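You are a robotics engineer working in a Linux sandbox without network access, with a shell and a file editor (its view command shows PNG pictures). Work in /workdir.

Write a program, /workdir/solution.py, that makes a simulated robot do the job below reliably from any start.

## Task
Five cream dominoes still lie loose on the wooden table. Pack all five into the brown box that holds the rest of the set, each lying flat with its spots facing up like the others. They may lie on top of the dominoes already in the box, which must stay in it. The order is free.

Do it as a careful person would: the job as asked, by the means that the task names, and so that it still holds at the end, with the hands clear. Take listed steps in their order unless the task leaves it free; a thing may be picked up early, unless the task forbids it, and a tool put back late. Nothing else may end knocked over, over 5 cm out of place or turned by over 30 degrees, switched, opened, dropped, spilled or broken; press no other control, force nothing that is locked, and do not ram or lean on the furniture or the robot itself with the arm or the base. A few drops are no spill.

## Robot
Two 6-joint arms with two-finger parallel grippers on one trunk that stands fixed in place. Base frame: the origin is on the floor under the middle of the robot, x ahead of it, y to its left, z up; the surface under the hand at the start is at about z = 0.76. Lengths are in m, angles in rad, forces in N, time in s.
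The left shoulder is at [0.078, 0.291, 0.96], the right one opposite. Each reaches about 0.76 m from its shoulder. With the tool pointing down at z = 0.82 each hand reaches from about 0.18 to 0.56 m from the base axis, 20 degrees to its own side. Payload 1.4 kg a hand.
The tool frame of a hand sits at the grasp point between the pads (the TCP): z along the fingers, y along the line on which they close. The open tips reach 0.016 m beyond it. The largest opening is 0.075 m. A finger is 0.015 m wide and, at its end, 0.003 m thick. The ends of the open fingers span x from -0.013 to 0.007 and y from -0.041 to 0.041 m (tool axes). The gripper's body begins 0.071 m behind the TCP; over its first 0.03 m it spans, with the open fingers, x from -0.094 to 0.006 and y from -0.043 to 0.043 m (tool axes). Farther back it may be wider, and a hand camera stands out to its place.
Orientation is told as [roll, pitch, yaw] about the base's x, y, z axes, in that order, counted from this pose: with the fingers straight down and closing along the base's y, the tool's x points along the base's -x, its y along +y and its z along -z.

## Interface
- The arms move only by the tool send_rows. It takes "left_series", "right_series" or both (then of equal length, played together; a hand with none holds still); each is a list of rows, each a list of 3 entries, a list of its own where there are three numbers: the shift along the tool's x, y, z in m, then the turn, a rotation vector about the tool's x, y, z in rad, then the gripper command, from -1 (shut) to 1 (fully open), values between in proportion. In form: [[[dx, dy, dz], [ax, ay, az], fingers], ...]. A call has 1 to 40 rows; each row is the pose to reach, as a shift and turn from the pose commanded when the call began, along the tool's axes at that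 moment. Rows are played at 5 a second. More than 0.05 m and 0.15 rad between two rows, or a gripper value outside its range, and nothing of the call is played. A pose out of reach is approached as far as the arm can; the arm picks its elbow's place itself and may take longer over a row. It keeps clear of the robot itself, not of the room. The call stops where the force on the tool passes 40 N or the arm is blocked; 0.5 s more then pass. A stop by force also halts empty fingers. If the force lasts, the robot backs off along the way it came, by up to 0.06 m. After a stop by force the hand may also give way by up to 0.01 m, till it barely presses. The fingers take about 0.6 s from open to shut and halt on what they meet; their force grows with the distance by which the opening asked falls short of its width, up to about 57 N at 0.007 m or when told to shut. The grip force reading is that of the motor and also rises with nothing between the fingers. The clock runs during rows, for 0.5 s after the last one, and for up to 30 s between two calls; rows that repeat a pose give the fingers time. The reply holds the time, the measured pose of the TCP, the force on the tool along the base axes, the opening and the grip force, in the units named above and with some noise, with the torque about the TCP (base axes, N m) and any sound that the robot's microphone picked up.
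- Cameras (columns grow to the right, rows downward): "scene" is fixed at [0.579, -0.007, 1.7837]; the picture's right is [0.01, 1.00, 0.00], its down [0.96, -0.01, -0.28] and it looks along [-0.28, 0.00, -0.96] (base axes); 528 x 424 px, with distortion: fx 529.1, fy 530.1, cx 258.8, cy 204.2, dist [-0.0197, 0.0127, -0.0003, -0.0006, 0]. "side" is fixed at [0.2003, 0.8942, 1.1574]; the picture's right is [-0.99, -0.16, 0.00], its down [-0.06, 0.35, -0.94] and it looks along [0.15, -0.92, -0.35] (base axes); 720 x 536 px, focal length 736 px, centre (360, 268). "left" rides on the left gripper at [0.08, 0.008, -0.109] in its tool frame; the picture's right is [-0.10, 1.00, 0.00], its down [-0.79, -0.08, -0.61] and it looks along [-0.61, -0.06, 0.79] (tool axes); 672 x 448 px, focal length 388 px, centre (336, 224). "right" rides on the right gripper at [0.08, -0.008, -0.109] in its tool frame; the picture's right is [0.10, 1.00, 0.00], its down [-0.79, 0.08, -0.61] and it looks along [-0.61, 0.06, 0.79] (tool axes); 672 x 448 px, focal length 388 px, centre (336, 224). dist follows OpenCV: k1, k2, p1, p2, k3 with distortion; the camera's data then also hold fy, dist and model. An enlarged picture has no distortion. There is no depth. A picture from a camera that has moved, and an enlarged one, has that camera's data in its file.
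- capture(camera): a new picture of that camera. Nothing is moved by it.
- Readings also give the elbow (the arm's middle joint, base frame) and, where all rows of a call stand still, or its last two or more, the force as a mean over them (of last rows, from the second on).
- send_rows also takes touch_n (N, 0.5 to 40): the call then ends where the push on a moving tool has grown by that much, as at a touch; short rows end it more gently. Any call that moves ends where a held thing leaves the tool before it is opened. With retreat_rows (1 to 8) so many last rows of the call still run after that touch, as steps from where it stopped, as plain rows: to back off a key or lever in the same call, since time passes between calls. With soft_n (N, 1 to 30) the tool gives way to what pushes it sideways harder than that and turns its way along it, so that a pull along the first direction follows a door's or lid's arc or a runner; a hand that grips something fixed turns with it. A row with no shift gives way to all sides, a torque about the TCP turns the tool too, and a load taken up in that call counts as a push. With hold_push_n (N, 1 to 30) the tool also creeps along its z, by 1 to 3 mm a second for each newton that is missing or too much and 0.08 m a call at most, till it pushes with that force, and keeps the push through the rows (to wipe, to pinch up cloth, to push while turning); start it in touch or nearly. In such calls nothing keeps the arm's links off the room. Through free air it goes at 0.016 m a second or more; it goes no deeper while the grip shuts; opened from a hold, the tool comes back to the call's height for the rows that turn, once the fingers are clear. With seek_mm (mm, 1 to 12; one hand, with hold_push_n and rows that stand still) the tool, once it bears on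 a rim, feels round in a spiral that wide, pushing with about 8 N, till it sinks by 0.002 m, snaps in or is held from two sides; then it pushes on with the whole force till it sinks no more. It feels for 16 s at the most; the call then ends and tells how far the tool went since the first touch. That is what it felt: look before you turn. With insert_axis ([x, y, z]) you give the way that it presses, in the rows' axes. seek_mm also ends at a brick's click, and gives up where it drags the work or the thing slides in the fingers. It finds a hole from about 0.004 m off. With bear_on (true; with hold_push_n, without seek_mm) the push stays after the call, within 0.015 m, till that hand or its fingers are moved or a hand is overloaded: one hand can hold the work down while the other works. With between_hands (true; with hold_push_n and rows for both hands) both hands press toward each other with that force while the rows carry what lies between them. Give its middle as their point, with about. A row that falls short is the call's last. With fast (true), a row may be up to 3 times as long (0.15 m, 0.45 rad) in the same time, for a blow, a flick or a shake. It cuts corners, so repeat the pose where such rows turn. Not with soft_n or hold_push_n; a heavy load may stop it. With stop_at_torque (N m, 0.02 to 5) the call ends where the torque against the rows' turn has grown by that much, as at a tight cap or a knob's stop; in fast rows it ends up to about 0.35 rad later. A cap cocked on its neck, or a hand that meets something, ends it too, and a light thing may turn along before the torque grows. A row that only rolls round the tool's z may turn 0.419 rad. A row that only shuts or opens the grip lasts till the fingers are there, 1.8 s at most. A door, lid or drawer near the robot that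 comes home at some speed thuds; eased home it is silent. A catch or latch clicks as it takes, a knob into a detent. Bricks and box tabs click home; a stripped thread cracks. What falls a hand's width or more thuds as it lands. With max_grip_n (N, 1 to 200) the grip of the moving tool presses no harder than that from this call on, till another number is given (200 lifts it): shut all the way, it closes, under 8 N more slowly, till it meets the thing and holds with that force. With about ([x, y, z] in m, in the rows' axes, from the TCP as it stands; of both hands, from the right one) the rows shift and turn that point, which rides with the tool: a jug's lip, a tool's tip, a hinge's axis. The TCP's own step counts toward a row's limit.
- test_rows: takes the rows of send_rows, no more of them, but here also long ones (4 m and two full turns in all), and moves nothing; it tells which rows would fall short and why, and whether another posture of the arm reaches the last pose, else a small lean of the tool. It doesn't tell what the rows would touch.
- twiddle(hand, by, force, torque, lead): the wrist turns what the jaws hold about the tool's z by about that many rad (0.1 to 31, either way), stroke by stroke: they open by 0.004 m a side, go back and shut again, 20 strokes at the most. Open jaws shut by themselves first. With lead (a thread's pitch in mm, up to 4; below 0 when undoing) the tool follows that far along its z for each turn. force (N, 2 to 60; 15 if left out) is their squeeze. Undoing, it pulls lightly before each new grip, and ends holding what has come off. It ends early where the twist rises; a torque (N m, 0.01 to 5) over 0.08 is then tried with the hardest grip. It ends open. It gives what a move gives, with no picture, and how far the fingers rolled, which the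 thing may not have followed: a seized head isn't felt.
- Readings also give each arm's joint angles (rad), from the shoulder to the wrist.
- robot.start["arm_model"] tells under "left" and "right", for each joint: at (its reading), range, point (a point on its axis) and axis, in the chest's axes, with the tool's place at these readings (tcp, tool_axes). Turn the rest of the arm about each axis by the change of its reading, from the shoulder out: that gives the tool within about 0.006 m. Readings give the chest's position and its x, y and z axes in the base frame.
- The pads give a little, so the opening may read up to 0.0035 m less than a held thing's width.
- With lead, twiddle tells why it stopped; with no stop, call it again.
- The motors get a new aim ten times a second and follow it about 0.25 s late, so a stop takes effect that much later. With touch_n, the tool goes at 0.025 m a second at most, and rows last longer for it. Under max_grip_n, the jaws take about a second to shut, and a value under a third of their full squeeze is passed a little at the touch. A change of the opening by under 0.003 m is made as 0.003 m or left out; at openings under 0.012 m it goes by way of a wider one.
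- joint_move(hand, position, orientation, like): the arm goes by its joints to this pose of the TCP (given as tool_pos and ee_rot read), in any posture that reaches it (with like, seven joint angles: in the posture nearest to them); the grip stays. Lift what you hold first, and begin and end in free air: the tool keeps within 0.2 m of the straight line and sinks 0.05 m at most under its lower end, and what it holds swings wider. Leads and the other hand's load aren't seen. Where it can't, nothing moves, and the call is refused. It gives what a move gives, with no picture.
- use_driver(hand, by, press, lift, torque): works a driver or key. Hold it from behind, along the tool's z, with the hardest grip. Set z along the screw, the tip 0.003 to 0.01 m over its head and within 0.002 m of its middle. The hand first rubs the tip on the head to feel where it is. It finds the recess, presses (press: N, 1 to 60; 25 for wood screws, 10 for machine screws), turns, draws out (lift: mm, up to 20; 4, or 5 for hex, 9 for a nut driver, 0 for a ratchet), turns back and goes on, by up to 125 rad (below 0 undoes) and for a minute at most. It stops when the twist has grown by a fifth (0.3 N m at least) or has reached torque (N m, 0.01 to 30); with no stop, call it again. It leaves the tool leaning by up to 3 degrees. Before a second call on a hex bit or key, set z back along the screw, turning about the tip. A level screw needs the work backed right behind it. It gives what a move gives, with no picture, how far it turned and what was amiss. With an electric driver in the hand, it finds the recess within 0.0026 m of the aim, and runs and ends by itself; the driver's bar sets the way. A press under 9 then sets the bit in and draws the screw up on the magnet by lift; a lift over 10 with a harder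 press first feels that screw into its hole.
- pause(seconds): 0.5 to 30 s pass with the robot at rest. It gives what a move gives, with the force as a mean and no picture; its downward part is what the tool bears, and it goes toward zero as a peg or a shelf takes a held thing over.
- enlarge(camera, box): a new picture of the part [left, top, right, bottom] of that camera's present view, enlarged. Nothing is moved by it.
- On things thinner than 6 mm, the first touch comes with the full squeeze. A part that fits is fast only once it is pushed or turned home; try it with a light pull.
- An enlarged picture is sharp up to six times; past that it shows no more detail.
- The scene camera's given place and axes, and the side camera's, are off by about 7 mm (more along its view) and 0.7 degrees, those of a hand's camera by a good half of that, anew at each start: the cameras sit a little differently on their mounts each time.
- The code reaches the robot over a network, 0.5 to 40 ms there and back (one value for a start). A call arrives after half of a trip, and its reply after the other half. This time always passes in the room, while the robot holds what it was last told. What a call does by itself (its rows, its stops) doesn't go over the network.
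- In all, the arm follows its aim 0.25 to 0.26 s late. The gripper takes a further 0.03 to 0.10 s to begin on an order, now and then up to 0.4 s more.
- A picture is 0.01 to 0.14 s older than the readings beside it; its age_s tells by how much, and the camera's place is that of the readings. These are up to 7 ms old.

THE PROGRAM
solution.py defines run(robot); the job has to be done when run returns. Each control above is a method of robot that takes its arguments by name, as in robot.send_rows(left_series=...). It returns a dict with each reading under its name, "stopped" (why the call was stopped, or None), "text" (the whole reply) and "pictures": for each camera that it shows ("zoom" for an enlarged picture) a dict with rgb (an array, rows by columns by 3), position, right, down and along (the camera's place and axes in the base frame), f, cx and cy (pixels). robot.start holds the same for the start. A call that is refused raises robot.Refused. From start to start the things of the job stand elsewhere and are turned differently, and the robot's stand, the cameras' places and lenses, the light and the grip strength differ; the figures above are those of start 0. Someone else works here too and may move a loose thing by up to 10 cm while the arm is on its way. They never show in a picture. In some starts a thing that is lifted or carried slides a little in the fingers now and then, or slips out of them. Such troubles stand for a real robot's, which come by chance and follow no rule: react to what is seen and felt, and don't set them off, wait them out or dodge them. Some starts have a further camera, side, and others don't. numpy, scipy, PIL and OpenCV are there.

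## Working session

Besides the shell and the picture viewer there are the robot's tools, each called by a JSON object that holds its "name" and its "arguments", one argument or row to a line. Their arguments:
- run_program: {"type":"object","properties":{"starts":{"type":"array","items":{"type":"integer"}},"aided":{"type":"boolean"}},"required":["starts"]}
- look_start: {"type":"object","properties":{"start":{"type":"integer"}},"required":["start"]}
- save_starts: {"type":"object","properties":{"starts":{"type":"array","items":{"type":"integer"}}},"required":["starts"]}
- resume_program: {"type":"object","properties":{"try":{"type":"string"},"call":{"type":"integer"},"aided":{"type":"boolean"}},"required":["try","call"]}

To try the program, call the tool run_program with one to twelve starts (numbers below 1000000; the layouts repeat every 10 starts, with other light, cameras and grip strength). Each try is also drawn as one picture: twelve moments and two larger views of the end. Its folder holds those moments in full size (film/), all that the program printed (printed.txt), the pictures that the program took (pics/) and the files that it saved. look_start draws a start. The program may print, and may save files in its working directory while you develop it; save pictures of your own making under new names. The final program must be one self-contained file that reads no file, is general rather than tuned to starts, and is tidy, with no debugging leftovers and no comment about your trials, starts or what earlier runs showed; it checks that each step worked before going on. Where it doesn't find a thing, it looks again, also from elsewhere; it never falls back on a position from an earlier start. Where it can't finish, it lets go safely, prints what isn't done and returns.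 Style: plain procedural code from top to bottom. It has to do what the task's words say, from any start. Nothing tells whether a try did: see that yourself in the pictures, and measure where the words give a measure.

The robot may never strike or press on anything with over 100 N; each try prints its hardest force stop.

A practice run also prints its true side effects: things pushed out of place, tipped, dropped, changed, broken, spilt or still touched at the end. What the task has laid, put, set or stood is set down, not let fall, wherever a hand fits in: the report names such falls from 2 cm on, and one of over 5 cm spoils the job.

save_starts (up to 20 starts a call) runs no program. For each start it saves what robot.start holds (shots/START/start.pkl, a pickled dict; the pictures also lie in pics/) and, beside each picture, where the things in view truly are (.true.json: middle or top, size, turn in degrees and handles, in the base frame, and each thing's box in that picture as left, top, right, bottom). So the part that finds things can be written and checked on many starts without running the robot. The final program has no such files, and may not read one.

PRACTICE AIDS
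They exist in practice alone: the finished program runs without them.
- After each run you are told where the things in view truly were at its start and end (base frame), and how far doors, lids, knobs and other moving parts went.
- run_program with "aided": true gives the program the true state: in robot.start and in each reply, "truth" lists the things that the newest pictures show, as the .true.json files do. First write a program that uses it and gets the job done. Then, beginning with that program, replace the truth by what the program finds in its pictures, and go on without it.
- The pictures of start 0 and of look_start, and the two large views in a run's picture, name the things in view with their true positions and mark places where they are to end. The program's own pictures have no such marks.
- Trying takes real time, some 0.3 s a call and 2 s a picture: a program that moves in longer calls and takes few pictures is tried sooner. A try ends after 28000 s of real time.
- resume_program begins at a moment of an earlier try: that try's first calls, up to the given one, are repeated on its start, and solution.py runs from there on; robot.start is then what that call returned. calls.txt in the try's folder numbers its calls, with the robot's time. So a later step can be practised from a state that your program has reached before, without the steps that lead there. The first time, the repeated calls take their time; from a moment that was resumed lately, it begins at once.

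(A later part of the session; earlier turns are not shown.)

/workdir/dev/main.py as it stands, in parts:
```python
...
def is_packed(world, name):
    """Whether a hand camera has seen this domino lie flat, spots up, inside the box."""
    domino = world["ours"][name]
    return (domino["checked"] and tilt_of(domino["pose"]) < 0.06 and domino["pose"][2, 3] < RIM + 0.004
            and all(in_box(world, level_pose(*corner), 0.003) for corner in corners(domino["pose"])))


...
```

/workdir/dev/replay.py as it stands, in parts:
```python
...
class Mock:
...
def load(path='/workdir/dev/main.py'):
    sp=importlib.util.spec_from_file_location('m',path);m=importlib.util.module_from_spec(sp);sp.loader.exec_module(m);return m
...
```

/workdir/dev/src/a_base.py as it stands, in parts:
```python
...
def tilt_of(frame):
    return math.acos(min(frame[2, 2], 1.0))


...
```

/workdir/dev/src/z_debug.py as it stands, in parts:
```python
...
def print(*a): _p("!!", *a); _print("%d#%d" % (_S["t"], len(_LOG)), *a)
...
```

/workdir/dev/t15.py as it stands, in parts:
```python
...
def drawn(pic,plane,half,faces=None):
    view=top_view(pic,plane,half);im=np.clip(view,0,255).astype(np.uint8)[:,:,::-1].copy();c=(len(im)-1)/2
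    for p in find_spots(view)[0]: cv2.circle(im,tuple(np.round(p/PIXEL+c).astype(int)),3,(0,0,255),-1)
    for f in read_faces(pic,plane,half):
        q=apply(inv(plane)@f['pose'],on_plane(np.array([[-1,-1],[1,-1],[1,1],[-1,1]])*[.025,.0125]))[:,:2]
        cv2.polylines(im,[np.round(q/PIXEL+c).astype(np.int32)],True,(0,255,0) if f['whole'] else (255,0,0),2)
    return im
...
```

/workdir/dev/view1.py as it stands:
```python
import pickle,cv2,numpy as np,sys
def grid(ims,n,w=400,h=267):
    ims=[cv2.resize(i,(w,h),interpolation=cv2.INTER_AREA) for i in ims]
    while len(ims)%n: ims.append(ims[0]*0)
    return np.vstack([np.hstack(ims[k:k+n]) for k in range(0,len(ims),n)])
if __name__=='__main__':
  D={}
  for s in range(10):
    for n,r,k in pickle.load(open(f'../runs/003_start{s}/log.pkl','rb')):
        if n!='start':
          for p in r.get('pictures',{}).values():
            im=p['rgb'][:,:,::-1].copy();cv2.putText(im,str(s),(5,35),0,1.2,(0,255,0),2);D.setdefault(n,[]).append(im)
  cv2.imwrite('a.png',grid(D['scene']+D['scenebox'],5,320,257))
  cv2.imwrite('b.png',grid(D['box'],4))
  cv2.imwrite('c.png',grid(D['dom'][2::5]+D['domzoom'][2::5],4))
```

```bash
cd /workdir/dev; cat src/e_job.py; cat src/z_debug.py; cat show.py; cat t15.py; cat replay.py
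```

```text
# ---------------------------------------------------------------- the steps of a round

def steer(arm, target, height, look, slack):
    """Bring the true hand to a height above a pose, by moving and looking in turn.

    target gives that pose, which a look may change; slack is how far off the hand may stay.
    """
    for attempt in range(5):
        goal = raised(true_joints(arm, target()), height)
        glide(arm, goal, 0.012)
        settle(arm, goal, 0.6 * slack)
        look()
        wanted = tool_pose(arm, raised(true_joints(arm, target()), height))
        allowed = slack * (1 + 0.3 * attempt)
        if (abs(wanted[2, 3] - arm["read"][2, 3]) < allowed and apart(wanted, arm["read"]) < 2 * allowed
                and angle_between(wanted, arm["read"]) < 22 * allowed):
            return
    raise Setback("the hand does not get to where it should")


def hover_over_domino(arm, world, domino):
    """Go above the domino until the grasp that suits what the hand sees is close at hand."""
    for attempt in range(5):
        job = plan_packing([arm], world, [domino])
        if job is None:
            raise Setback("no grasp suits the domino from here")
        tool = domino["pose"] @ job["grasp"]
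        goal = true_joints(arm, hover_pose(arm, tool))
        there = tool_pose(arm, goal)
        if attempt and apart(there, arm["read"]) < 0.03 and angle_between(there, arm["read"]) < 0.2:
            return job
        world["trying"] = (arm["hand"], tool)
        glide(arm, goal)
        look_at(arm, domino, 0.11)
    raise Setback("no grasp settles")


def take(arm, job):
    """Close in on the domino, grip it and lift it. Returns it with its pose in the tool's frame."""
    domino = job["domino"]

    def look():
        if look_at(arm, domino, 0.015):
            raise Setback("the domino has been moved")

    arm["opening"] = min(job["opening"], FULL_OPENING)
    steer(arm, lambda: domino["pose"] @ job["grasp"], NEAR, look, 0.003)
    steer(arm, lambda: domino["pose"] @ job["grasp"], 0, look, 0.0012)
    load = {"name": domino["name"], "pose": inv(true_pose(arm)) @ domino["pose"], "width": job["width"]}
    set_fingers(arm, 0)
    check_grip(arm, load)
    return load


def check_grip(arm, load):
    if not -0.005 < arm["width"] - load["width"] < 0.003:
        raise Setback("the domino is not between the fingers")


def carry_height(arm, load):
    """How far the hand has to rise for the held domino to clear the box's rim."""
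    return CARRY - min(corners(true_pose(arm) @ load["pose"])[:, 2].min(), apply(true_pose(arm), TIP)[2])


def lay(arm, world, load, domino):
    """Carry the held domino to the box and set it down on the top layer. Returns where."""
    goal = raised(arm["q"], carry_height(arm, load))
    glide(arm, goal, 0.012)
    settle(arm, goal, 0.003)
    look_at_held(arm, hand_picture(arm), load)
    laying = None

    def target():
        return laying_pose(load["pose"], load["width"], laying["slot"], laying["tip"])

    def look():
        picture = hand_picture(arm)
        check_grip(arm, load)
        look_at_held(arm, picture, load)
        look_in_box(arm, world, picture, laying["slot"], load["name"])

    for _ in range(4):
        laying = plan_laying(arm, load["pose"], load["width"], free_slots(world), obstacles(world, domino))
        if laying is None:
            raise Setback("no place in the box suits this grip")
        goal = raised(true_joints(arm, target()), CARRY - LAYER)
        if apart(tool_pose(arm, goal), arm["read"]) < 0.015 and angle_between(tool_pose(arm, goal), arm["read"]) < 0.15:
            break
        glide(arm, goal, 0.03)
        look()
    steer(arm, target, 0.006, look, 0.002)
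    goal = true_joints(arm, target())
    glide(arm, goal, 0.006)
    settle(arm, goal, 0.001)
    check_grip(arm, load)
    set_fingers(arm, load["width"] + laying["gap"])
    return laying["slot"]


def view_box(arm, world, place, enough):
    """Look at a place in the box from one viewpoint after another, until enough says so."""
    offset = place[:2, 3] - arm["base"][:2]
    for short, twist in ((0.07, 0), (0.13, 0.5), (0.03, -0.5), (0.09, -1.0), (0.09, 1.0)):
        heading = math.atan2(offset[1], offset[0]) + twist
        point = offset - short * np.array([math.cos(heading), math.sin(heading)])
        point *= np.clip(np.linalg.norm(point), 0.25, 0.46) / np.linalg.norm(point)
        rise(arm, RIM + HOVER)
        glide(arm, joints_for(arm, pose(hand_axes(heading, 0, 0, 0), [*arm["base"][:2] + point, RIM + 0.1])))
        if look_in_box(arm, world, hand_picture(arm), place) and enough():
            return


def pack_one(world, job):
    arm, domino = job["arm"], job["domino"]
    load = take(arm, hover_over_domino(arm, world, domino))
    name = load["name"]
    world["ours"][name] = {"name": name, "pose": domino["pose"], "checked": False}
    world["loose"] = [other for other in world["loose"] if other is not domino]
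    slot = lay(arm, world, load, world["ours"][name])
    world["ours"][name]["pose"] = slot
    glide(arm, raised(arm["q"], 0.04), 0.01)
    set_fingers(arm, FULL_OPENING)
    look_in_box(arm, world, hand_picture(arm), slot)
    if not world["ours"][name]["checked"]:
        view_box(arm, world, slot, lambda: world["ours"][name]["checked"])
    if not is_packed(world, name):
        raise Setback("the domino does not show flat in the box")


def let_go(arm):
    """Open the fingers a little and rise."""
    if arm["opening"] == 0:
        set_fingers(arm, max(arm["width"], WIDTH) + 0.01)
    rise(arm, RIM + HOVER)


def run(robot):
    arms = [make_arm(robot, hand) for hand in ("left", "right")]
    world = {"box": None, "cells": {}, "loose": [], "ours": {}, "trouble": [], "trying": None}
    for arm in arms:
        calibrate_mount(arm)
        park(arm)
    survey(robot, world)
    for arm, share in zip(arms, (0.5, 0.85)):
        view_box(arm, world, world["box"], lambda: np.mean([cell["checked"] for cell in world["cells"].values()]) >= share)
        park(arm)
    for _ in range(10):
        job = plan_packing(arms, world, world["loose"])
        if job is None:
            break
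        try:
            pack_one(world, job)
        except Setback as setback:
            print("Setback:", setback)
            world["trouble"].append(world["trying"])
            let_go(job["arm"])
        park(job["arm"])
        survey(robot, world)
    packed = sum(is_packed(world, name) for name in world["ours"])
    print("All five dominoes are packed." if packed >= TO_PACK else f"Not done: only {packed} of {TO_PACK} dominoes are seen packed.")


# ======== development tracing (not part of the final program) ========
import functools, pickle, time, traceback
np.set_printoptions(precision=1, suppress=True, linewidth=200)
_LOG = []; _S = {"t": 0, "truth": {}}
class _Proxy:
    def __init__(s, r): s._r = r; s.start = r.start; s.Refused = r.Refused
    def __getattr__(s, n):
        f = getattr(s._r, n)
        def g(**k):
            try: rep = f(**k)
            except s.Refused as e:
                print("   REFUSED", n, e); _LOG.append((n, k, str(e))); raise
            _LOG.append((n, k, rep)); _S["t"] = rep.get("time", _S["t"])
            for t in rep.get("truth") or []: _S["truth"][t["name"]] = t
            if rep.get("stopped"): print("   STOPPED", rep["stopped"])
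            return rep
        return g
_OUT = []; _print = print
def _p(*a): _OUT.append(" ".join(["[%5.1f #%d]" % (_S["t"], len(_LOG)), *map(str, a)]))
def print(*a): _p("!!", *a); _print("%d#%d" % (_S["t"], len(_LOG)), *a)
def _d(T): return "(%.0f %.0f %.1f y%.0f t%.1f)" % (*T[:3, 3] * 1000, math.degrees(yaw_of(T)), math.degrees(tilt_of(T)))
def _e(arm): e = error_near(arm, arm["read"]); return "err %s %s bend %.2f" % (e[:3] * 1000, np.degrees(e[3:]), arm["q"][2])
def _trace(name, show):
    if name not in globals(): return
    f = globals()[name]
    @functools.wraps(f)
    def g(*a, **k):
        t0 = time.process_time(); n0 = len(_LOG); r = f(*a, **k); _S["n"] = len(_LOG) - n0; _S["cpu"] = time.process_time() - t0
        m = show(r, *a, **k)
        if m: _p(name, m)
        return r
    globals()[name] = g
def _lay(l): return l and "slot %s tip %.2f gap %.3f c%.1f" % (_d(l["slot"]), l["tip"], l["gap"], l["cost"])
_trace("calibrate_mount", lambda r, arm: "%s %s calls %d" % (arm["hand"], arm["mount"][:3, 3] * 1000, _S["n"]))
_trace("survey", lambda r, robot, w: "box %s faces %d loose %s" % (_d(w["box"]), len(w["cells"]), [(d["name"], _d(d["pose"])) for d in w["loose"]]))
_trace("plan_packing", lambda j, *a, **k: "none" if not j else "%s %s c%.1f w%.3f open %.3f pitch %.0f grasp %s %s cpu %.1f" % (j["arm"]["hand"], j["domino"]["name"], j["cost"], j["width"], j["opening"], 180 - math.degrees(tilt_of(j["grasp"])), _d(j["grasp"]), _lay(j["laying"]), _S["cpu"]))
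_trace("look_at", lambda r, arm, d, *a, **k: "%s moved=%s %s tool-in-dom %s %s" % (d["name"], r, _d(d["pose"]), apply(inv(d["pose"]) @ true_pose(arm), TIP) * 1000, _e(arm)))
_trace("look_at_held", lambda r, arm, p, l: "%s %s %s w%.4f" % (r, l["pose"][:3, 3] * 1000, "pitch %.1f roll %.1f" % (math.degrees(math.asin(l["pose"][0, 2])), math.degrees(math.asin(l["pose"][1, 2]))), arm["width"]))
_trace("look_in_box", lambda r, arm, w, *a, **k: "%s %s tipz %.1f checked %d ours %s" % (r, _e(arm), apply(true_pose(arm), TIP)[2] * 1000, sum(f["checked"] for f in w["cells"].values()), [_d(f["pose"]) for f in list(w["ours"].values())[-1:] if f["checked"]]))
_trace("settle", lambda r, arm, goal, *a: _S["n"] and "n=%d miss %s" % (_S["n"], (arm["read"] - tool_pose(arm, goal))[:3, 3] * 1000))
_READS = []; _rf = read_faces
def read_faces(p, plane, half):
    import sys; _READS.append((len(_LOG), sys._getframe(1).f_code.co_name, plane, half)); return _rf(p, plane, half)
_run = run
def run(robot):
    try: _run(_Proxy(robot))
    except Exception: print(traceback.format_exc())
    _p("end"); open("trace.txt", "w").write("\n".join(_OUT) + "\n")
    pickle.dump((robot.start, _LOG), open("log.pkl", "wb")); pickle.dump(_READS, open("reads.pkl", "wb"))
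import pickle,sys,cv2,numpy as np
from view1 import grid
run=sys.argv[1];st,L=pickle.load(open(f'../runs/{run}/log.pkl','rb'));ims=[]
for a in sys.argv[2:]:
    k=int(a)-1
    while L[k][0] not in('capture','enlarge'): k+=1
    im=list(L[k][2]['pictures'].values())[0]['rgb'][:,:,::-1].copy();cv2.putText(im,str(k+1),(5,30),0,1,(0,255,0),2);ims.append(im)
n=len(ims);cv2.imwrite('a.png',grid(ims,min(n,3),*((672,448) if n<3 else (480,320))))
import pickle,sys
from main import *
from view1 import grid
def drawn(pic,plane,half,faces=None):
    view=top_view(pic,plane,half);im=np.clip(view,0,255).astype(np.uint8)[:,:,::-1].copy();c=(len(im)-1)/2
    for p in find_spots(view)[0]: cv2.circle(im,tuple(np.round(p/PIXEL+c).astype(int)),3,(0,0,255),-1)
    for f in read_faces(pic,plane,half):
        q=apply(inv(plane)@f['pose'],on_plane(np.array([[-1,-1],[1,-1],[1,1],[-1,1]])*[.025,.0125]))[:,:2]
        cv2.polylines(im,[np.round(q/PIXEL+c).astype(np.int32)],True,(0,255,0) if f['whole'] else (255,0,0),2)
    return im
if __name__=='__main__':
  st,L=pickle.load(open('../runs/007_start0/log.pkl','rb'));ims=[]
  for k,dz,half in((59,0.008,0.05),(89,0.008,0.05),(170,0.008,0.05),(209,0.008,0.05),(61,0.043,0.12),(89,0.043,0.12),(118,0.043,0.12),(149,0.043,0.12)):
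    h=L[k-1][1]['camera'];pic=L[k-1][2]['pictures'][h]
    mount=inv(make_arm(type('R',(),{'start':st}),h)['read'])@camera_pose(st['pictures'][h])
    ims.append(drawn(pic,inv(mount)@pose(DOWN,[0,0,dz]),half))
  for s in (5,6,7,8):
    pic=[r for n,r,k in pickle.load(open(f'../runs/003_start{s}/log.pkl','rb')) if n=='scenebox'][0]['pictures']['zoom']
    xy={5:(.409,.064),6:(.437,-.012),7:(.345,.077),8:(.555,.036)}[s]
    ims.append(drawn(pic,inv(camera_pose(pic))@level_pose(*xy,LAYER),0.17))
  cv2.imwrite('a.png',grid(ims,4,380,380))
import pickle,sys,importlib.util,numpy as np
class Refused(Exception): pass
class Diverged(Exception): pass
class Mock:
    Refused=Refused
    def __init__(s,run): s.start,s.L=pickle.load(open(f'/workdir/runs/{run}/log.pkl','rb'))[:2];s.k=0
    def __getattr__(s,n):
        def g(**k):
            if s.k>=len(s.L) or s.L[s.k][0]!=n: raise Diverged(s.k)
            r=s.L[s.k][2];s.k+=1
            if isinstance(r,str): raise Refused(r)
            return r
        return g
def load(path='/workdir/dev/main.py'):
    sp=importlib.util.spec_from_file_location('m',path);m=importlib.util.module_from_spec(sp);sp.loader.exec_module(m);return m
if __name__=='__main__':
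  for run in sys.argv[1:]:
    m=load();r=Mock(run);rec=[];f=m.read_faces
    def rf(p,plane,half):
        rec.append((r.k,sys._getframe(1).f_code.co_name,plane,half));return f(p,plane,half)
    m.read_faces=rf
    try: m.run(r)
    except Diverged as e: print('diverged',e)
    pickle.dump(rec,open(f'/workdir/runs/{run}/reads.pkl','wb'))
```

```bash
cd /workdir/runs; ls; sed -n '/#14[0-9]\]/,$p' 009_start4/trace.txt | cut -c1-260; echo ------; sed -n '/#14[0-9]\]/,$p' 009_start6/trace.txt | cut -c1-260
```

```text
002_start0
003_start0
003_start1
003_start2
003_start3
003_start4
003_start5
003_start6
003_start7
003_start8
003_start9
004_start2
004_start3
004_start5
004_start7
005_start2
006_start2
007_start0
008_start0
008_start2
008_start5
008_start8
009_start1
009_start10
009_start12
009_start3
009_start4
009_start6
009_start7
009_start9
[205.4 #140] look_at_held True [-1.3  0.2  7.6] pitch -9.4 roll -0.0 w0.0242
[209.6 #142] look_at_held True [-1.2  0.2  7.5] pitch -9.5 roll -0.0 w0.0242
[209.6 #142] look_in_box True err [-17.   5.  -2.] [-0.2 -0.1 -0.5] bend 1.42 tipz 811.5 checked 19 ours []
[213.2 #145] settle n=2 miss [-0.1 -0.7 -0.5]
[213.2 #146] look_at_held True [-1.2  0.2  7.5] pitch -9.5 roll -0.0 w0.0242
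[213.2 #146] look_in_box True err [-17.9   6.   -1.5] [-0.2 -0.1 -0.2] bend 1.41 tipz 790.4 checked 19 ours []
[215.8 #148] settle n=1 miss [-0.1  0.1 -0.6]
[221.6 #152] look_in_box True err [-17.7   5.8  -1.3] [-0.3 -0.2 -0.3] bend 1.42 tipz 822.7 checked 20 ours ['(354 -43 794.0 y-123 t0.0)']
[231.3 #159] survey box (399 55 784.0 y57 t0.0) faces 20 loose [((6, 3), '(628 -122 770.0 y-6 t0.0)')]
[231.3 #159] plan_packing right (6, 3) c3.9 w0.025 open 0.049 pitch 35 grasp (-9 0 8.8 y180 t145.0) slot (413 46 794.0 y57 t0.0) tip 0.00 gap 0.016 c0.7 cpu 0.1
[231.3 #159] plan_packing right (6, 3) c3.9 w0.025 open 0.049 pitch 35 grasp (-9 0 8.8 y180 t145.0) slot (413 46 794.0 y57 t0.0) tip 0.00 gap 0.016 c0.7 cpu 0.1
[239.9 #161] look_at (6, 3) moved=False (628 -122 770.0 y-6 t0.0) tool-in-dom [-76.1 -12.3  71.4] err [-24.    6.   -1.2] [-0.5 -0.3 -0. ] bend 1.05
[239.9 #161] plan_packing right (6, 3) c4.2 w0.025 open 0.049 pitch 35 grasp (-9 0 8.8 y180 t145.0) slot (413 46 794.0 y57 t0.0) tip 0.00 gap 0.016 c0.7 cpu 0.1
[243.2 #163] look_at (6, 3) moved=False (628 -122 770.0 y-6 t0.0) tool-in-dom [-9.6 -1.6 28.7] err [-23.    7.3  -1.2] [-0.8  1.2  0.6] bend 0.54
[249.8 #169] settle n=5 miss [3.2 0.7 2.1]
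[249.8 #170] !! Setback: the domino is not where it was
[260.6 #178] survey box (399 55 784.0 y57 t0.0) faces 20 loose [((6, 3), '(628 -122 770.0 y-6 t0.0)')]
[260.6 #178] plan_packing right (6, 3) c8.2 w0.025 open 0.049 pitch 35 grasp (-9 0 8.8 y180 t145.0) slot (413 46 794.0 y57 t0.0) tip 0.00 gap 0.016 c0.7 cpu 0.1
[260.6 #178] plan_packing right (6, 3) c8.2 w0.025 open 0.049 pitch 35 grasp (-9 0 8.8 y180 t145.0) slot (413 46 794.0 y57 t0.0) tip 0.00 gap 0.016 c0.7 cpu 0.1
[269.4 #180] look_at (6, 3) moved=False (628 -122 770.0 y-6 t0.0) tool-in-dom [-73.   -6.6  70.8] err [-23.4   6.2  -1.9] [-0.7 -0.4 -0. ] bend 1.03
[269.4 #180] plan_packing right (6, 3) c8.2 w0.025 open 0.049 pitch 35 grasp (-9 0 8.8 y180 t145.0) slot (413 46 794.0 y57 t0.0) tip 0.00 gap 0.016 c0.7 cpu 0.1
[272.6 #182] look_at (6, 3) moved=False (628 -122 770.0 y-6 t0.0) tool-in-dom [-11.1  -2.6  29.6] err [-23.5   7.4  -1.1] [-0.8  1.4  0.6] bend 0.55
[277.3 #186] settle n=3 miss [ 0.8  0.5 -0.3]
[277.3 #187] !! Setback: the domino is not where it was
[287.9 #195] survey box (399 55 784.0 y57 t0.0) faces 20 loose [((6, 3), '(628 -122 770.0 y-6 t0.0)')]
[287.9 #195] plan_packing right (6, 3) c12.3 w0.025 open 0.049 pitch 35 grasp (-9 0 8.8 y180 t145.0) slot (413 46 794.0 y57 t0.0) tip 0.00 gap 0.016 c0.7 cpu 0.1
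[287.9 #195] plan_packing right (6, 3) c12.3 w0.025 open 0.049 pitch 35 grasp (-9 0 8.8 y180 t145.0) slot (413 46 794.0 y57 t0.0) tip 0.00 gap 0.016 c0.7 cpu 0.1
[296.9 #197] look_at (6, 3) moved=False (628 -122 770.0 y-6 t0.0) tool-in-dom [-71.   -7.1  73.3] err [-23.5   5.9  -1.3] [-0.5 -0.1 -0.1] bend 1.01
[296.9 #197] plan_packing right (6, 3) c12.2 w0.025 open 0.049 pitch 35 grasp (-9 0 8.8 y180 t145.0) slot (413 46 794.0 y57 t0.0) tip 0.00 gap 0.016 c0.7 cpu 0.1
[300.1 #199] look_at (6, 3) moved=False (628 -122 770.0 y-6 t0.0) tool-in-dom [-11.7   0.3  30.9] err [-23.5   6.7  -1. ] [-0.8  1.6  0.6] bend 0.56
[304.9 #203] settle n=3 miss [ 1.  -0.5 -0.6]
[304.9 #204] !! Setback: the domino is not where it was
[315.4 #212] survey box (399 55 784.0 y57 t0.0) faces 20 loose [((6, 3), '(628 -122 770.0 y-6 t0.0)')]
[315.4 #212] plan_packing right (6, 3) c16.3 w0.025 open 0.049 pitch 35 grasp (-9 0 8.8 y180 t145.0) slot (413 46 794.0 y57 t0.0) tip 0.00 gap 0.016 c0.7 cpu 0.1
[315.4 #212] plan_packing right (6, 3) c16.3 w0.025 open 0.049 pitch 35 grasp (-9 0 8.8 y180 t145.0) slot (413 46 794.0 y57 t0.0) tip 0.00 gap 0.016 c0.7 cpu 0.1
[324.5 #214] look_at (6, 3) moved=False (628 -122 770.0 y-6 t0.0) tool-in-dom [-74.3  -9.1  67.9] err [-23.4   5.9  -2.3] [-1.  -0.3  0.1] bend 1.02
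[324.5 #214] plan_packing right (6, 3) c16.3 w0.025 open 0.049 pitch 35 grasp (-9 0 8.8 y180 t145.0) slot (413 46 794.0 y57 t0.0) tip 0.00 gap 0.016 c0.7 cpu 0.1
[327.6 #216] look_at (6, 3) moved=False (628 -122 770.0 y-6 t0.0) tool-in-dom [-11.3  -2.3  29.5] err [-23.8   7.8  -1.1] [-0.3  0.7  0.2] bend 0.54
[334.2 #222] settle n=5 miss [ 1.  -0.1  1. ]
[334.2 #223] !! Setback: the domino is not where it was
[344.8 #232] survey box (399 55 784.0 y57 t0.0) faces 20 loose [((6, 3), '(628 -122 770.0 y-6 t0.0)')]
[344.8 #232] plan_packing right (6, 3) c20.1 w0.025 open 0.049 pitch 35 grasp (-9 0 8.8 y180 t145.0) slot (413 46 794.0 y57 t0.0) tip 0.00 gap 0.016 c0.7 cpu 0.1
[344.8 #232] plan_packing right (6, 3) c20.1 w0.025 open 0.049 pitch 35 grasp (-9 0 8.8 y180 t145.0) slot (413 46 794.0 y57 t0.0) tip 0.00 gap 0.016 c0.7 cpu 0.1
[354.0 #234] look_at (6, 3) moved=False (628 -122 770.0 y-6 t0.0) tool-in-dom [-73.9  -7.5  71.7] err [-23.5   5.8  -1.1] [-0.5 -0.2 -0. ] bend 1.02
[354.0 #234] plan_packing right (6, 3) c20.1 w0.025 open 0.049 pitch 35 grasp (-9 0 8.8 y180 t145.0) slot (413 46 794.0 y57 t0.0) tip 0.00 gap 0.016 c0.7 cpu 0.1
[357.1 #236] look_at (6, 3) moved=False (628 -122 770.0 y-6 t0.0) tool-in-dom [-8.1 -1.3 29.9] err [-22.8   7.3  -1.7] [-0.6  0.8  0.5] bend 0.54
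[363.8 #242] settle n=5 miss [-1.9 -0.7 -1.6]
[363.8 #243] !! Setback: the domino is not where it was
[374.3 #251] survey box (399 55 784.0 y57 t0.0) faces 20 loose [((6, 3), '(628 -122 770.0 y-6 t0.0)')]
[374.3 #251] plan_packing right (6, 3) c24.1 w0.025 open 0.049 pitch 35 grasp (-9 0 8.8 y180 t145.0) slot (413 46 794.0 y57 t0.0) tip 0.00 gap 0.016 c0.7 cpu 0.1
[374.3 #251] plan_packing right (6, 3) c24.1 w0.025 open 0.049 pitch 35 grasp (-9 0 8.8 y180 t145.0) slot (413 46 794.0 y57 t0.0) tip 0.00 gap 0.016 c0.7 cpu 0.1
[383.4 #253] look_at (6, 3) moved=False (628 -122 770.0 y-6 t0.0) tool-in-dom [-70.5  -8.1  76.8] err [-23.6   5.6  -1.8] [-0.7 -0.1  0.2] bend 1.02
[383.4 #253] plan_packing right (6, 3) c24.1 w0.025 open 0.049 pitch 35 grasp (-9 0 8.8 y180 t145.0) slot (413 46 794.0 y57 t0.0) tip 0.00 gap 0.016 c0.7 cpu 0.1
[386.6 #255] look_at (6, 3) moved=False (628 -122 770.0 y-6 t0.0) tool-in-dom [-11.   -1.1  31.2] err [-23.8   7.7  -1. ] [-0.7  0.1  0.3] bend 0.56
[392.3 #260] settle n=4 miss [ 0.1 -0.7  0.6]
[392.3 #261] !! Setback: the domino is not where it was
[402.8 #269] survey box (399 55 784.0 y57 t0.0) faces 20 loose [((6, 3), '(628 -122 770.0 y-6 t0.0)')]
[402.8 #269] !! Not done: only 4 of 5 dominoes are seen packed.
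[402.8 #269] end
------
[219.1 #140] survey box (437 -12 784.0 y73 t0.0) faces 20 loose [((6, 3), '(605 -79 770.0 y-172 t0.0)'), ((8, 1), '(271 338 770.0 y-169 t0.0)')]
[219.1 #140] plan_packing left (8, 1) c3.3 w0.050 open 0.074 pitch 10 grasp (-0 -1 8.9 y-90 t170.0) slot (469 34 794.0 y-107 t0.0) tip 0.00 gap 0.016 c0.7 cpu 0.2
[219.1 #140] plan_packing left (8, 1) c3.3 w0.050 open 0.074 pitch 10 grasp (-0 -1 8.9 y-90 t170.0) slot (469 34 794.0 y-107 t0.0) tip 0.00 gap 0.016 c0.7 cpu 0.1
[229.7 #143] look_at (8, 1) moved=False (271 338 770.0 y-169 t0.0) tool-in-dom [ 51.2 -28.3  71.3] err [ 1.9 13.9 -0.9] [ 0.9  1.6 -0.7] bend 2.37
[229.7 #143] plan_packing left (8, 1) c3.4 w0.050 open 0.074 pitch 5 grasp (0 0 8.5 y-90 t175.0) slot (469 34 794.0 y-107 t0.0) tip 0.00 gap 0.016 c1.3 cpu 0.1
[232.6 #145] look_at (8, 1) moved=False (271 338 770.0 y-169 t0.0) tool-in-dom [ 16.7 -10.   30.2] err [ 2.7 15.2  0.1] [ 1.1  1.8 -0.9] bend 2.34
[234.8 #147] look_at (8, 1) moved=False (271 338 770.0 y-169 t0.0) tool-in-dom [-0.1 -4.6 -8.4] err [ 3.8 15.5  0.2] [ 1.1  1.9 -0.8] bend 2.35
[240.3 #150] look_at_held True [ 1.3 -0.2  7.6] pitch -4.6 roll -0.0 w0.0491
[245.5 #152] look_at_held True [ 1.3 -0.2  7.5] pitch -4.6 roll 0.0 w0.0491
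[245.5 #152] look_in_box True err [ 6.7 17.  -2.3] [ 2.5  0.8 -1. ] bend 0.59 tipz 814.5 checked 20 ours []
[248.4 #154] settle n=1 miss [ 0.7 -0.4 -0.8]
[248.4 #155] look_at_held True [ 1.3 -0.2  7.5] pitch -4.6 roll 0.0 w0.0491
[248.4 #155] look_in_box True err [ 6.9 17.6 -1.8] [ 2.3  0.9 -0.9] bend 0.60 tipz 790.8 checked 20 ours []
[251.1 #157] settle n=1 miss [ 0.   0.1 -0.5]
[256.3 #161] look_in_box True err [ 6.9 17.1 -2.9] [ 2.5  0.9 -0.9] bend 0.60 tipz 824.8 checked 20 ours ['(469 34 794.0 y-107 t0.0)']
[265.0 #167] survey box (437 -12 784.0 y73 t0.0) faces 20 loose [((6, 3), '(605 -79 770.0 y-172 t0.0)')]
[265.0 #167] plan_packing right (6, 3) c6.4 w0.025 open 0.049 pitch 40 grasp (10 -0 8.4 y-0 t140.0) slot (518 77 794.0 y-107 t0.0) tip 0.00 gap 0.008 c1.7 cpu 0.1
[265.0 #167] plan_packing right (6, 3) c6.4 w0.025 open 0.049 pitch 40 grasp (10 -0 8.4 y-0 t140.0) slot (518 77 794.0 y-107 t0.0) tip 0.00 gap 0.008 c1.7 cpu 0.1
[273.0 #169] !! Setback: the domino is not where it was
[280.8 #174] survey box (437 -12 784.0 y73 t0.0) faces 20 loose [((6, 3), '(605 -79 770.0 y-172 t0.0)')]
[280.8 #174] plan_packing right (6, 3) c8.9 w0.025 open 0.049 pitch 30 grasp (7 -0 9.1 y-0 t150.0) slot (470 -81 794.0 y-107 t0.0) tip 0.00 gap 0.008 c1.6 cpu 0.2
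[280.8 #174] plan_packing right (6, 3) c8.9 w0.025 open 0.049 pitch 30 grasp (7 -0 9.1 y-0 t150.0) slot (470 -81 794.0 y-107 t0.0) tip 0.00 gap 0.008 c1.6 cpu 0.2
[289.1 #176] look_at (6, 3) moved=False (605 -79 770.0 y-172 t0.0) tool-in-dom [61.7  7.5 72.5] err [ 7.5  1.1 -7.2] [3.  0.1 3.3] bend 1.22
[289.1 #176] plan_packing right (6, 3) c8.9 w0.025 open 0.049 pitch 30 grasp (7 -0 9.1 y-0 t150.0) slot (470 -81 794.0 y-107 t0.0) tip 0.00 gap 0.008 c1.6 cpu 0.2
[294.0 #179] settle n=2 miss [-1.8 -0.9 -0.5]
[294.0 #180] look_at (6, 3) moved=False (605 -79 770.0 y-172 t0.0) tool-in-dom [13.1 -0.6 29.3] err [ 6.7  4.  -7.3] [ 2.9 -0.1  3.5] bend 0.91
[300.6 #186] settle n=5 miss [-0.4  0.4 -1. ]
[300.6 #187] !! Setback: the domino is not where it was
[311.1 #194] survey box (437 -12 784.0 y73 t0.0) faces 20 loose [((6, 3), '(605 -79 770.0 y-172 t0.0)')]
[311.1 #194] plan_packing right (6, 3) c11.4 w0.025 open 0.049 pitch 40 grasp (10 -0 8.4 y-0 t140.0) slot (518 77 794.0 y-107 t0.0) tip 0.00 gap 0.008 c1.7 cpu 0.1
[311.1 #194] plan_packing right (6, 3) c11.4 w0.025 open 0.049 pitch 40 grasp (10 -0 8.4 y-0 t140.0) slot (518 77 794.0 y-107 t0.0) tip 0.00 gap 0.008 c1.7 cpu 0.1
[319.1 #196] !! Setback: the domino is not where it was
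[326.8 #202] survey box (437 -12 784.0 y73 t0.0) faces 20 loose [((6, 3), '(605 -79 770.0 y-172 t0.0)')]
[326.8 #202] plan_packing right (6, 3) c13.9 w0.025 open 0.049 pitch 30 grasp (7 -0 9.1 y-0 t150.0) slot (470 -81 794.0 y-107 t0.0) tip 0.00 gap 0.008 c1.6 cpu 0.2
[326.8 #202] plan_packing right (6, 3) c13.9 w0.025 open 0.049 pitch 30 grasp (7 -0 9.1 y-0 t150.0) slot (470 -81 794.0 y-107 t0.0) tip 0.00 gap 0.008 c1.6 cpu 0.2
[335.2 #204] look_at (6, 3) moved=False (605 -79 770.0 y-172 t0.0) tool-in-dom [61.4  6.9 72.2] err [ 7.4  1.7 -7.7] [ 3.  -0.1  3.3] bend 1.20
[335.2 #204] plan_packing right (6, 3) c13.9 w0.025 open 0.049 pitch 30 grasp (7 -0 9.1 y-0 t150.0) slot (470 -81 794.0 y-107 t0.0) tip 0.00 gap 0.008 c1.6 cpu 0.2
[338.3 #206] look_at (6, 3) moved=False (605 -79 770.0 y-172 t0.0) tool-in-dom [12.8 -1.5 29.4] err [ 6.5  3.4 -7.3] [2.9 0.1 3.4] bend 0.92
[345.1 #212] settle n=5 miss [-0.6 -0.4 -0.8]
[345.1 #213] !! Setback: the domino is not where it was
[354.4 #218] survey box (437 -12 784.0 y73 t0.0) faces 20 loose [((6, 3), '(605 -79 770.0 y-172 t0.0)')]
[354.4 #218] plan_packing right (6, 3) c16.4 w0.025 open 0.049 pitch 40 grasp (10 -0 8.4 y-0 t140.0) slot (518 77 794.0 y-107 t0.0) tip 0.00 gap 0.008 c1.7 cpu 0.2
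[354.4 #218] plan_packing right (6, 3) c16.4 w0.025 open 0.049 pitch 40 grasp (10 -0 8.4 y-0 t140.0) slot (518 77 794.0 y-107 t0.0) tip 0.00 gap 0.008 c1.7 cpu 0.1
[362.4 #220] !! Setback: the domino is not where it was
[370.2 #226] survey box (437 -12 784.0 y73 t0.0) faces 20 loose [((6, 3), '(605 -79 770.0 y-172 t0.0)')]
[370.2 #226] !! Not done: only 4 of 5 dominoes are seen packed.
[370.2 #226] end
```

```bash
cd /workdir/dev; python3 - <<'E'
import pickle
from main import *
from t15 import drawn
from view1 import grid
ims=[]
for run,ks in (('009_start4',(170,187,204)),('009_start6',(169,187,196)),('009_start1',(162,172))):
    st,L=pickle.load(open(f'../runs/{run}/log.pkl','rb'));R=pickle.load(open(f'../runs/{run}/reads.pkl','rb'))
    for k,c,plane,half in R:
        if k in ks and c=='look_at':
            pic=list(L[k-1][2]['pictures'].values())[0]
            ims.append(pic['rgb'][:,:,::-1]);ims.append(drawn(pic,plane,min(half,0.06)));print(run,k,half)
cv2.imwrite('a.png',grid(ims,4,420,300))
E
```

```text
009_start4 170 0.055
009_start4 187 0.055
009_start4 204 0.055
009_start6 169 0.15
009_start6 187 0.055
009_start6 196 0.15
009_start1 162 0.055
009_start1 172 0.15
```

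View /workdir/dev/a.png

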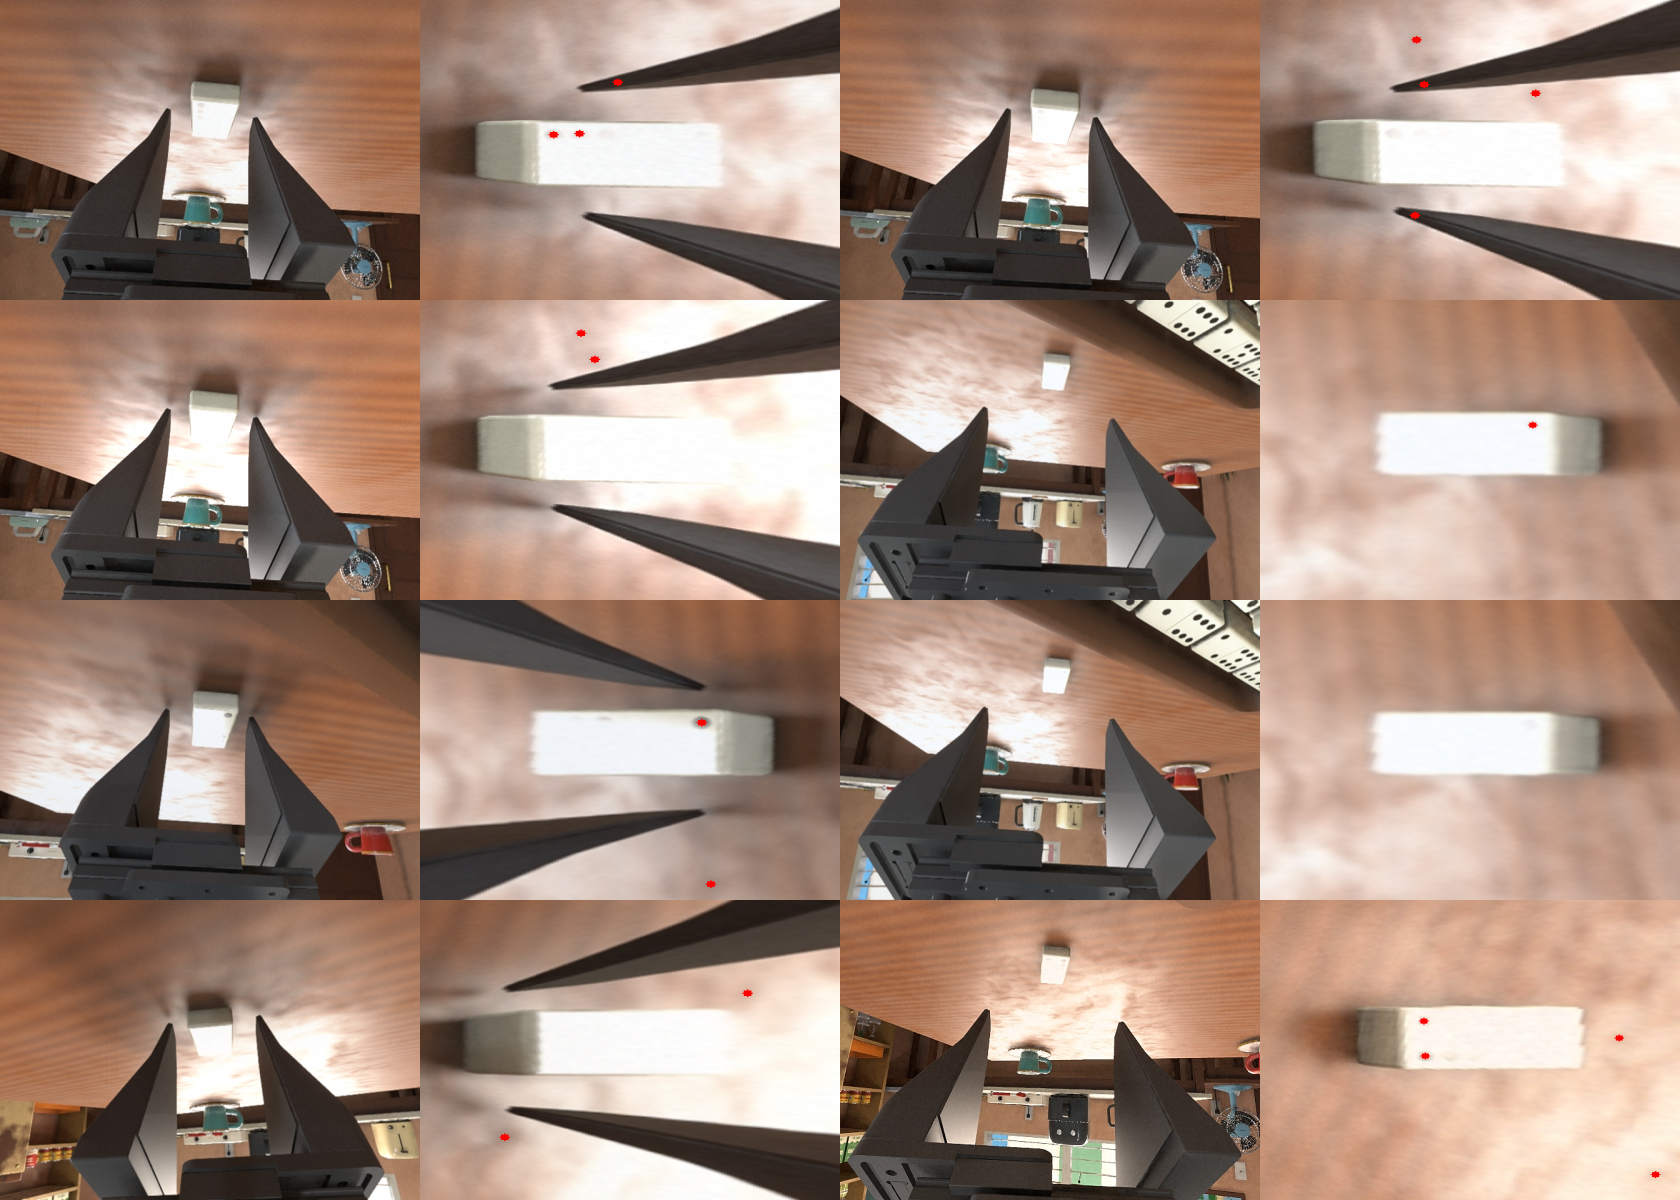

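```bash
cd /workdir/runs; grep -E "survey|!!|look_in_box.*ours \['" 009_start7/trace.txt | cut -c1-330; cd ../shots; python3 - <<'E'
import json,glob,math
for s in range(20):
    f=glob.glob(f'{s}/pics/*scene*.true.json')[0];T=json.load(open(f))
    if s==0: print(str(T)[:900])
    T=T if isinstance(T,list) else T.get('things',T)
    out=[]
    for t in T:
        p=t.get('middle') or t.get('top')
        if 'box' in t['name'] or (p and p[2]<0.768 and 'domino' in t['name']): out.append('%s(%.0f %.0f y%.0f)'%(t['name'][-6:],p[0]*1000,p[1]*1000,t.get('turn',t.get('turn_deg',0)) or 0))
    print(s,' '.join(out))
E
```

```text
[ 19.5 #22] survey box (345 77 784.0 y31 t0.0) faces 20 loose [((9, 6), '(488 -172 770.0 y-127 t0.0)'), ((9, 9), '(280 -157 770.0 y177 t0.0)'), ((6, 3), '(588 103 770.0 y130 t0.0)'), ((8, 3), '(362 283 770.0 y177 t0.0)'), ((8, 1), '(380 376 770.0 y-25 t0.0)')]
[ 82.5 #55] look_in_box True err [-3.7 14.1 -1.2] [2.5 0.6 4.1] bend 1.08 tipz 825.7 checked 19 ours ['(445 118 794.0 y31 t0.0)']
[ 90.1 #61] survey box (345 77 784.0 y31 t0.0) faces 20 loose [((9, 6), '(488 -172 770.0 y-127 t0.0)'), ((9, 9), '(280 -157 770.0 y177 t0.0)'), ((6, 3), '(588 103 770.0 y130 t0.0)'), ((8, 1), '(380 376 770.0 y-25 t0.0)')]
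[121.0 #82] look_in_box True err [-3.7  1.4 -2.4] [1.8 0.5 0.3] bend 1.10 tipz 822.5 checked 20 ours ['(308 35 794.0 y-149 t0.0)']
[129.9 #87] survey box (345 77 784.0 y31 t0.0) faces 20 loose [((9, 6), '(488 -172 770.0 y-127 t0.0)'), ((6, 3), '(588 103 770.0 y130 t0.0)'), ((8, 1), '(380 376 770.0 y-25 t0.0)')]
[161.6 #108] look_in_box True err [ 2.1 23.7 -3.8] [2.8 1.2 4.4] bend 1.76 tipz 826.8 checked 20 ours ['(241 34 794.0 y31 t0.0)']
[169.3 #114] survey box (345 77 784.0 y31 t0.0) faces 20 loose [((9, 6), '(488 -172 770.0 y-127 t0.0)'), ((6, 3), '(588 103 770.0 y130 t0.0)')]
[201.8 #134] look_in_box True err [-2.8 -0.4 -4.3] [2.1 0.5 0.2] bend 0.72 tipz 823.9 checked 20 ours ['(335 91 794.0 y-149 t0.0)']
[211.1 #140] survey box (345 77 784.0 y31 t0.0) faces 20 loose [((6, 3), '(588 103 770.0 y130 t0.0)')]
[257.4 #175] look_in_box True err [-3.9 16.2 -4. ] [2.7 0.3 4.1] bend 1.78 tipz 830.8 checked 20 ours ['(410 177 794.0 y31 t0.0)']
[264.1 #181] survey box (345 77 784.0 y31 t0.0) faces 20 loose []
[264.1 #181] !! Not done: only 4 of 5 dominoes are seen packed.
{'time_s': 0.0, 'things': [{'name': 'double nine domino', 'centre': [0.292, -0.307, 0.765], 'size': [0.05, 0.025, 0.01], 'yaw': -77.0, 'tilt': 0, 'foot_top_z': [0.76, 0.77], 'box': [97, 196, 124, 213]}, {'name': 'domino box', 'top': [0.369, 0.031, 0.764], 'size': [0.292, 0.162], 'yaw': -80.0}, {'name': 'nine six domino', 'centre': [0.521, -0.163, 0.765], 'size': [0.05, 0.025, 0.01], 'yaw': -122.0, 'tilt': 0, 'foot_top_z': [0.76, 0.77], 'box': [162, 308, 191, 333]}, {'name': 'six three domino', 'centre': [0.536, 0.132, 0.765], 'size': [0.05, 0.025, 0.01], 'yaw': 149.0, 'tilt': 0, 'foot_top_z': [0.76, 0.77], 'box': [320, 314, 343, 343]}, {'name': 'eight three domino', 'centre': [0.413, 0.37, 0.765], 'size': [0.05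, 0.025, 0.01], 'yaw': -47.0, 'tilt': 0, 'foot_top_z': [0.76, 0.77], 'box': [438, 251, 464, 278]}, {'name': 'eight one domino', 'centre': [0.351, 0.235, 0.765], 'size': [0.05, 0.02
0 no box(369 31 y0)
1 no box(348 48 y0)
2 no box(404 83 y0)
3 no box(404 -19 y0)
4 no box(415 48 y0)
5 no box(410 77 y0)
6 no box(432 -24 y0)
7 no box(351 69 y0)
8 no box(547 48 y0)
9 no box(386 16 y0)
10 no box(369 31 y0)
11 no box(348 48 y0)
12 no box(404 83 y0)
13 no box(404 -19 y0)
14 no box(415 48 y0)
15 no box(410 77 y0)
16 no box(432 -24 y0)
17 no box(351 69 y0)
18 no box(547 48 y0)
19 no box(386 16 y0)
```

```bash
cd /workdir/shots; python3 - <<'E'
import json,glob,math
for s in range(10):
    f=glob.glob(f'{s}/pics/*scene*.true.json')[0];T=json.load(open(f))['things']
    out=[]
    for t in T:
        p=t.get('centre') or t.get('top')
        if 'box' in t['name'] or (p and p[2]<0.768 and 'domino' in t['name']): out.append('%s(%.0f %.0f y%.0f)'%(t['name'].replace(' domino','')[-9:],p[0]*1000,p[1]*1000,t['yaw']))
    print(s,' '.join(out))
print([t['name'] for t in T])
E
cd ../dev; python3 - <<'E'
import replay,numpy as np,math
m=replay.load();r=replay.Mock('009_start7')
f=m.look_in_box;W={}
def g(arm,w,*a,**k):
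    W['w']=w;x=f(arm,w,*a,**k);print(r.k,[(n,d['checked'],round(math.degrees(m.tilt_of(d['pose'])),1),round(d['pose'][2,3]*1000,1),m.is_packed(w,n)) for n,d in w['ours'].items()]);return x
m.look_in_box=g
try: m.run(r)
except replay.Diverged as e: print('div',e)
w=W['w'];print([(n,d['checked'],round(math.degrees(m.tilt_of(d['pose'])),1),d['pose'][:3,3].round(3),m.is_packed(w,n)) for n,d in w['ours'].items()])
E
```

```text
0 uble nine(292 -307 y-77) omino box(369 31 y-80) nine six(521 -163 y-122) six three(536 132 y149) ght three(413 370 y-47) eight one(351 235 y89)
1 uble nine(286 -291 y75) omino box(348 48 y41) nine six(413 -304 y108) six three(600 -20 y161) ght three(410 404 y-59) eight one(331 393 y144)
2 uble nine(321 -281 y63) omino box(404 83 y-88) nine six(582 -114 y-51) six three(573 89 y-125) ght three(504 277 y-40) eight one(314 431 y-23)
3 uble nine(383 -364 y163) omino box(404 -19 y-51) nine six(476 -345 y-17) six three(656 -8 y-8) ght three(374 312 y92) eight one(289 297 y8)
4 uble nine(417 -194 y-116) omino box(415 48 y57) nine six(563 -281 y25) six three(650 -131 y174) ght three(453 317 y119) eight one(352 371 y-113)
5 uble nine(280 -122 y-124) omino box(410 77 y-89) nine six(555 -192 y91) six three(563 115 y-150) ght three(330 392 y-17) eight one(338 292 y98)
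6 uble nine(272 -285 y-104) omino box(432 -24 y73) nine six(438 -285 y158) six three(598 -90 y7) ght three(490 248 y10) eight one(269 323 y11)
7 uble nine(289 -164 y-3) omino box(351 69 y-148) nine six(496 -177 y54) six three(593 97 y131) ght three(367 274 y-2) eight one(384 366 y155)
8 uble nine(314 -221 y-28) omino box(547 48 y14) nine six(398 -294 y-164) six three(568 -142 y169) ght three(478 363 y102) eight one(322 254 y124)
9 uble nine(336 -395 y156) omino box(386 16 y11) nine six(328 -303 y6) six three(532 -180 y-67) ght three(519 200 y-136) eight one(240 226 y-122)
['double nine domino', 'domino box', 'nine six domino', 'six three domino', 'eight three domino', 'eight one domino', 'double five domino', 'five one domino', 'four blank domino', 'double one domino', 'seven blank domino', 'three blank domino', 'five four domino', 'four three domino', 'four two domino', 'seven six domino']
24 []
28 []
41 [((8, 3), False, 0.0, np.float64(770.0), False)]
43 [((8, 3), False, 0.0, np.float64(770.0), False)]
50 [((8, 3), False, 0.0, np.float64(770.0), False)]
55 [((8, 3), True, 0.0, np.float64(794.0), True)]
74 [((8, 3), True, 0.0, np.float64(794.0), True), ((9, 9), False, 0.0, np.float64(770.0), False)]
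76 [((8, 3), True, 0.0, np.float64(794.0), True), ((9, 9), False, 0.0, np.float64(770.0), False)]
82 [((8, 3), True, 0.0, np.float64(794.0), True), ((9, 9), True, 0.0, np.float64(794.0), True)]
101 [((8, 3), True, 0.0, np.float64(794.0), True), ((9, 9), True, 0.0, np.float64(794.0), True), ((8, 1), False, 0.0, np.float64(770.0), False)]
103 [((8, 3), True, 0.0, np.float64(794.0), True), ((9, 9), True, 0.0, np.float64(794.0), True), ((8, 1), False, 0.0, np.float64(770.0), False)]
108 [((8, 3), True, 0.0, np.float64(794.0), True), ((9, 9), True, 0.0, np.float64(794.0), True), ((8, 1), True, 0.0, np.float64(794.0), True)]
126 [((8, 3), True, 0.0, np.float64(794.0), True), ((9, 9), True, 0.0, np.float64(794.0), True), ((8, 1), False, 0.0, np.float64(784.0), False), ((9, 6), False, 0.0, np.float64(770.0), False)]
128 [((8, 3), True, 0.0, np.float64(794.0), True), ((9, 9), True, 0.0, np.float64(794.0), True), ((8, 1), False, 0.0, np.float64(784.0), False), ((9, 6), False, 0.0, np.float64(770.0), False)]
134 [((8, 3), True, 0.0, np.float64(794.0), True), ((9, 9), True, 0.0, np.float64(794.0), True), ((8, 1), False, 0.0, np.float64(784.0), False), ((9, 6), True, 0.0, np.float64(794.0), True)]
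167 [((8, 3), True, 0.0, np.float64(794.0), True), ((9, 9), True, 0.0, np.float64(794.0), True), ((8, 1), False, 0.0, np.float64(784.0), False), ((9, 6), True, 0.0, np.float64(794.0), True), ((6, 3), False, 0.0, np.float64(770.0), False)]
170 [((8, 3), True, 0.0, np.float64(794.0), True), ((9, 9), True, 0.0, np.float64(794.0), True), ((8, 1), False, 0.0, np.float64(784.0), False), ((9, 6), True, 0.0, np.float64(794.0), True), ((6, 3), False, 0.0, np.float64(770.0), False)]
175 [((8, 3), True, 0.0, np.float64(794.0), True), ((9, 9), True, 0.0, np.float64(794.0), True), ((8, 1), False, 0.0, np.float64(784.0), False), ((9, 6), True, 0.0, np.float64(794.0), True), ((6, 3), True, 0.0, np.float64(794.0), True)]
Not done: only 4 of 5 dominoes are seen packed.
[((8, 3), True, 0.0, array([0.445, 0.117, 0.794]), True), ((9, 9), True, 0.0, array([0.308, 0.035, 0.794]), True), ((8, 1), False, 0.0, array([0.235, 0.031, 0.784]), False), ((9, 6), True, 0.0, array([0.335, 0.091, 0.794]), True), ((6, 3), True, 0.0, array([0.41 , 0.177, 0.794]), True)]
```

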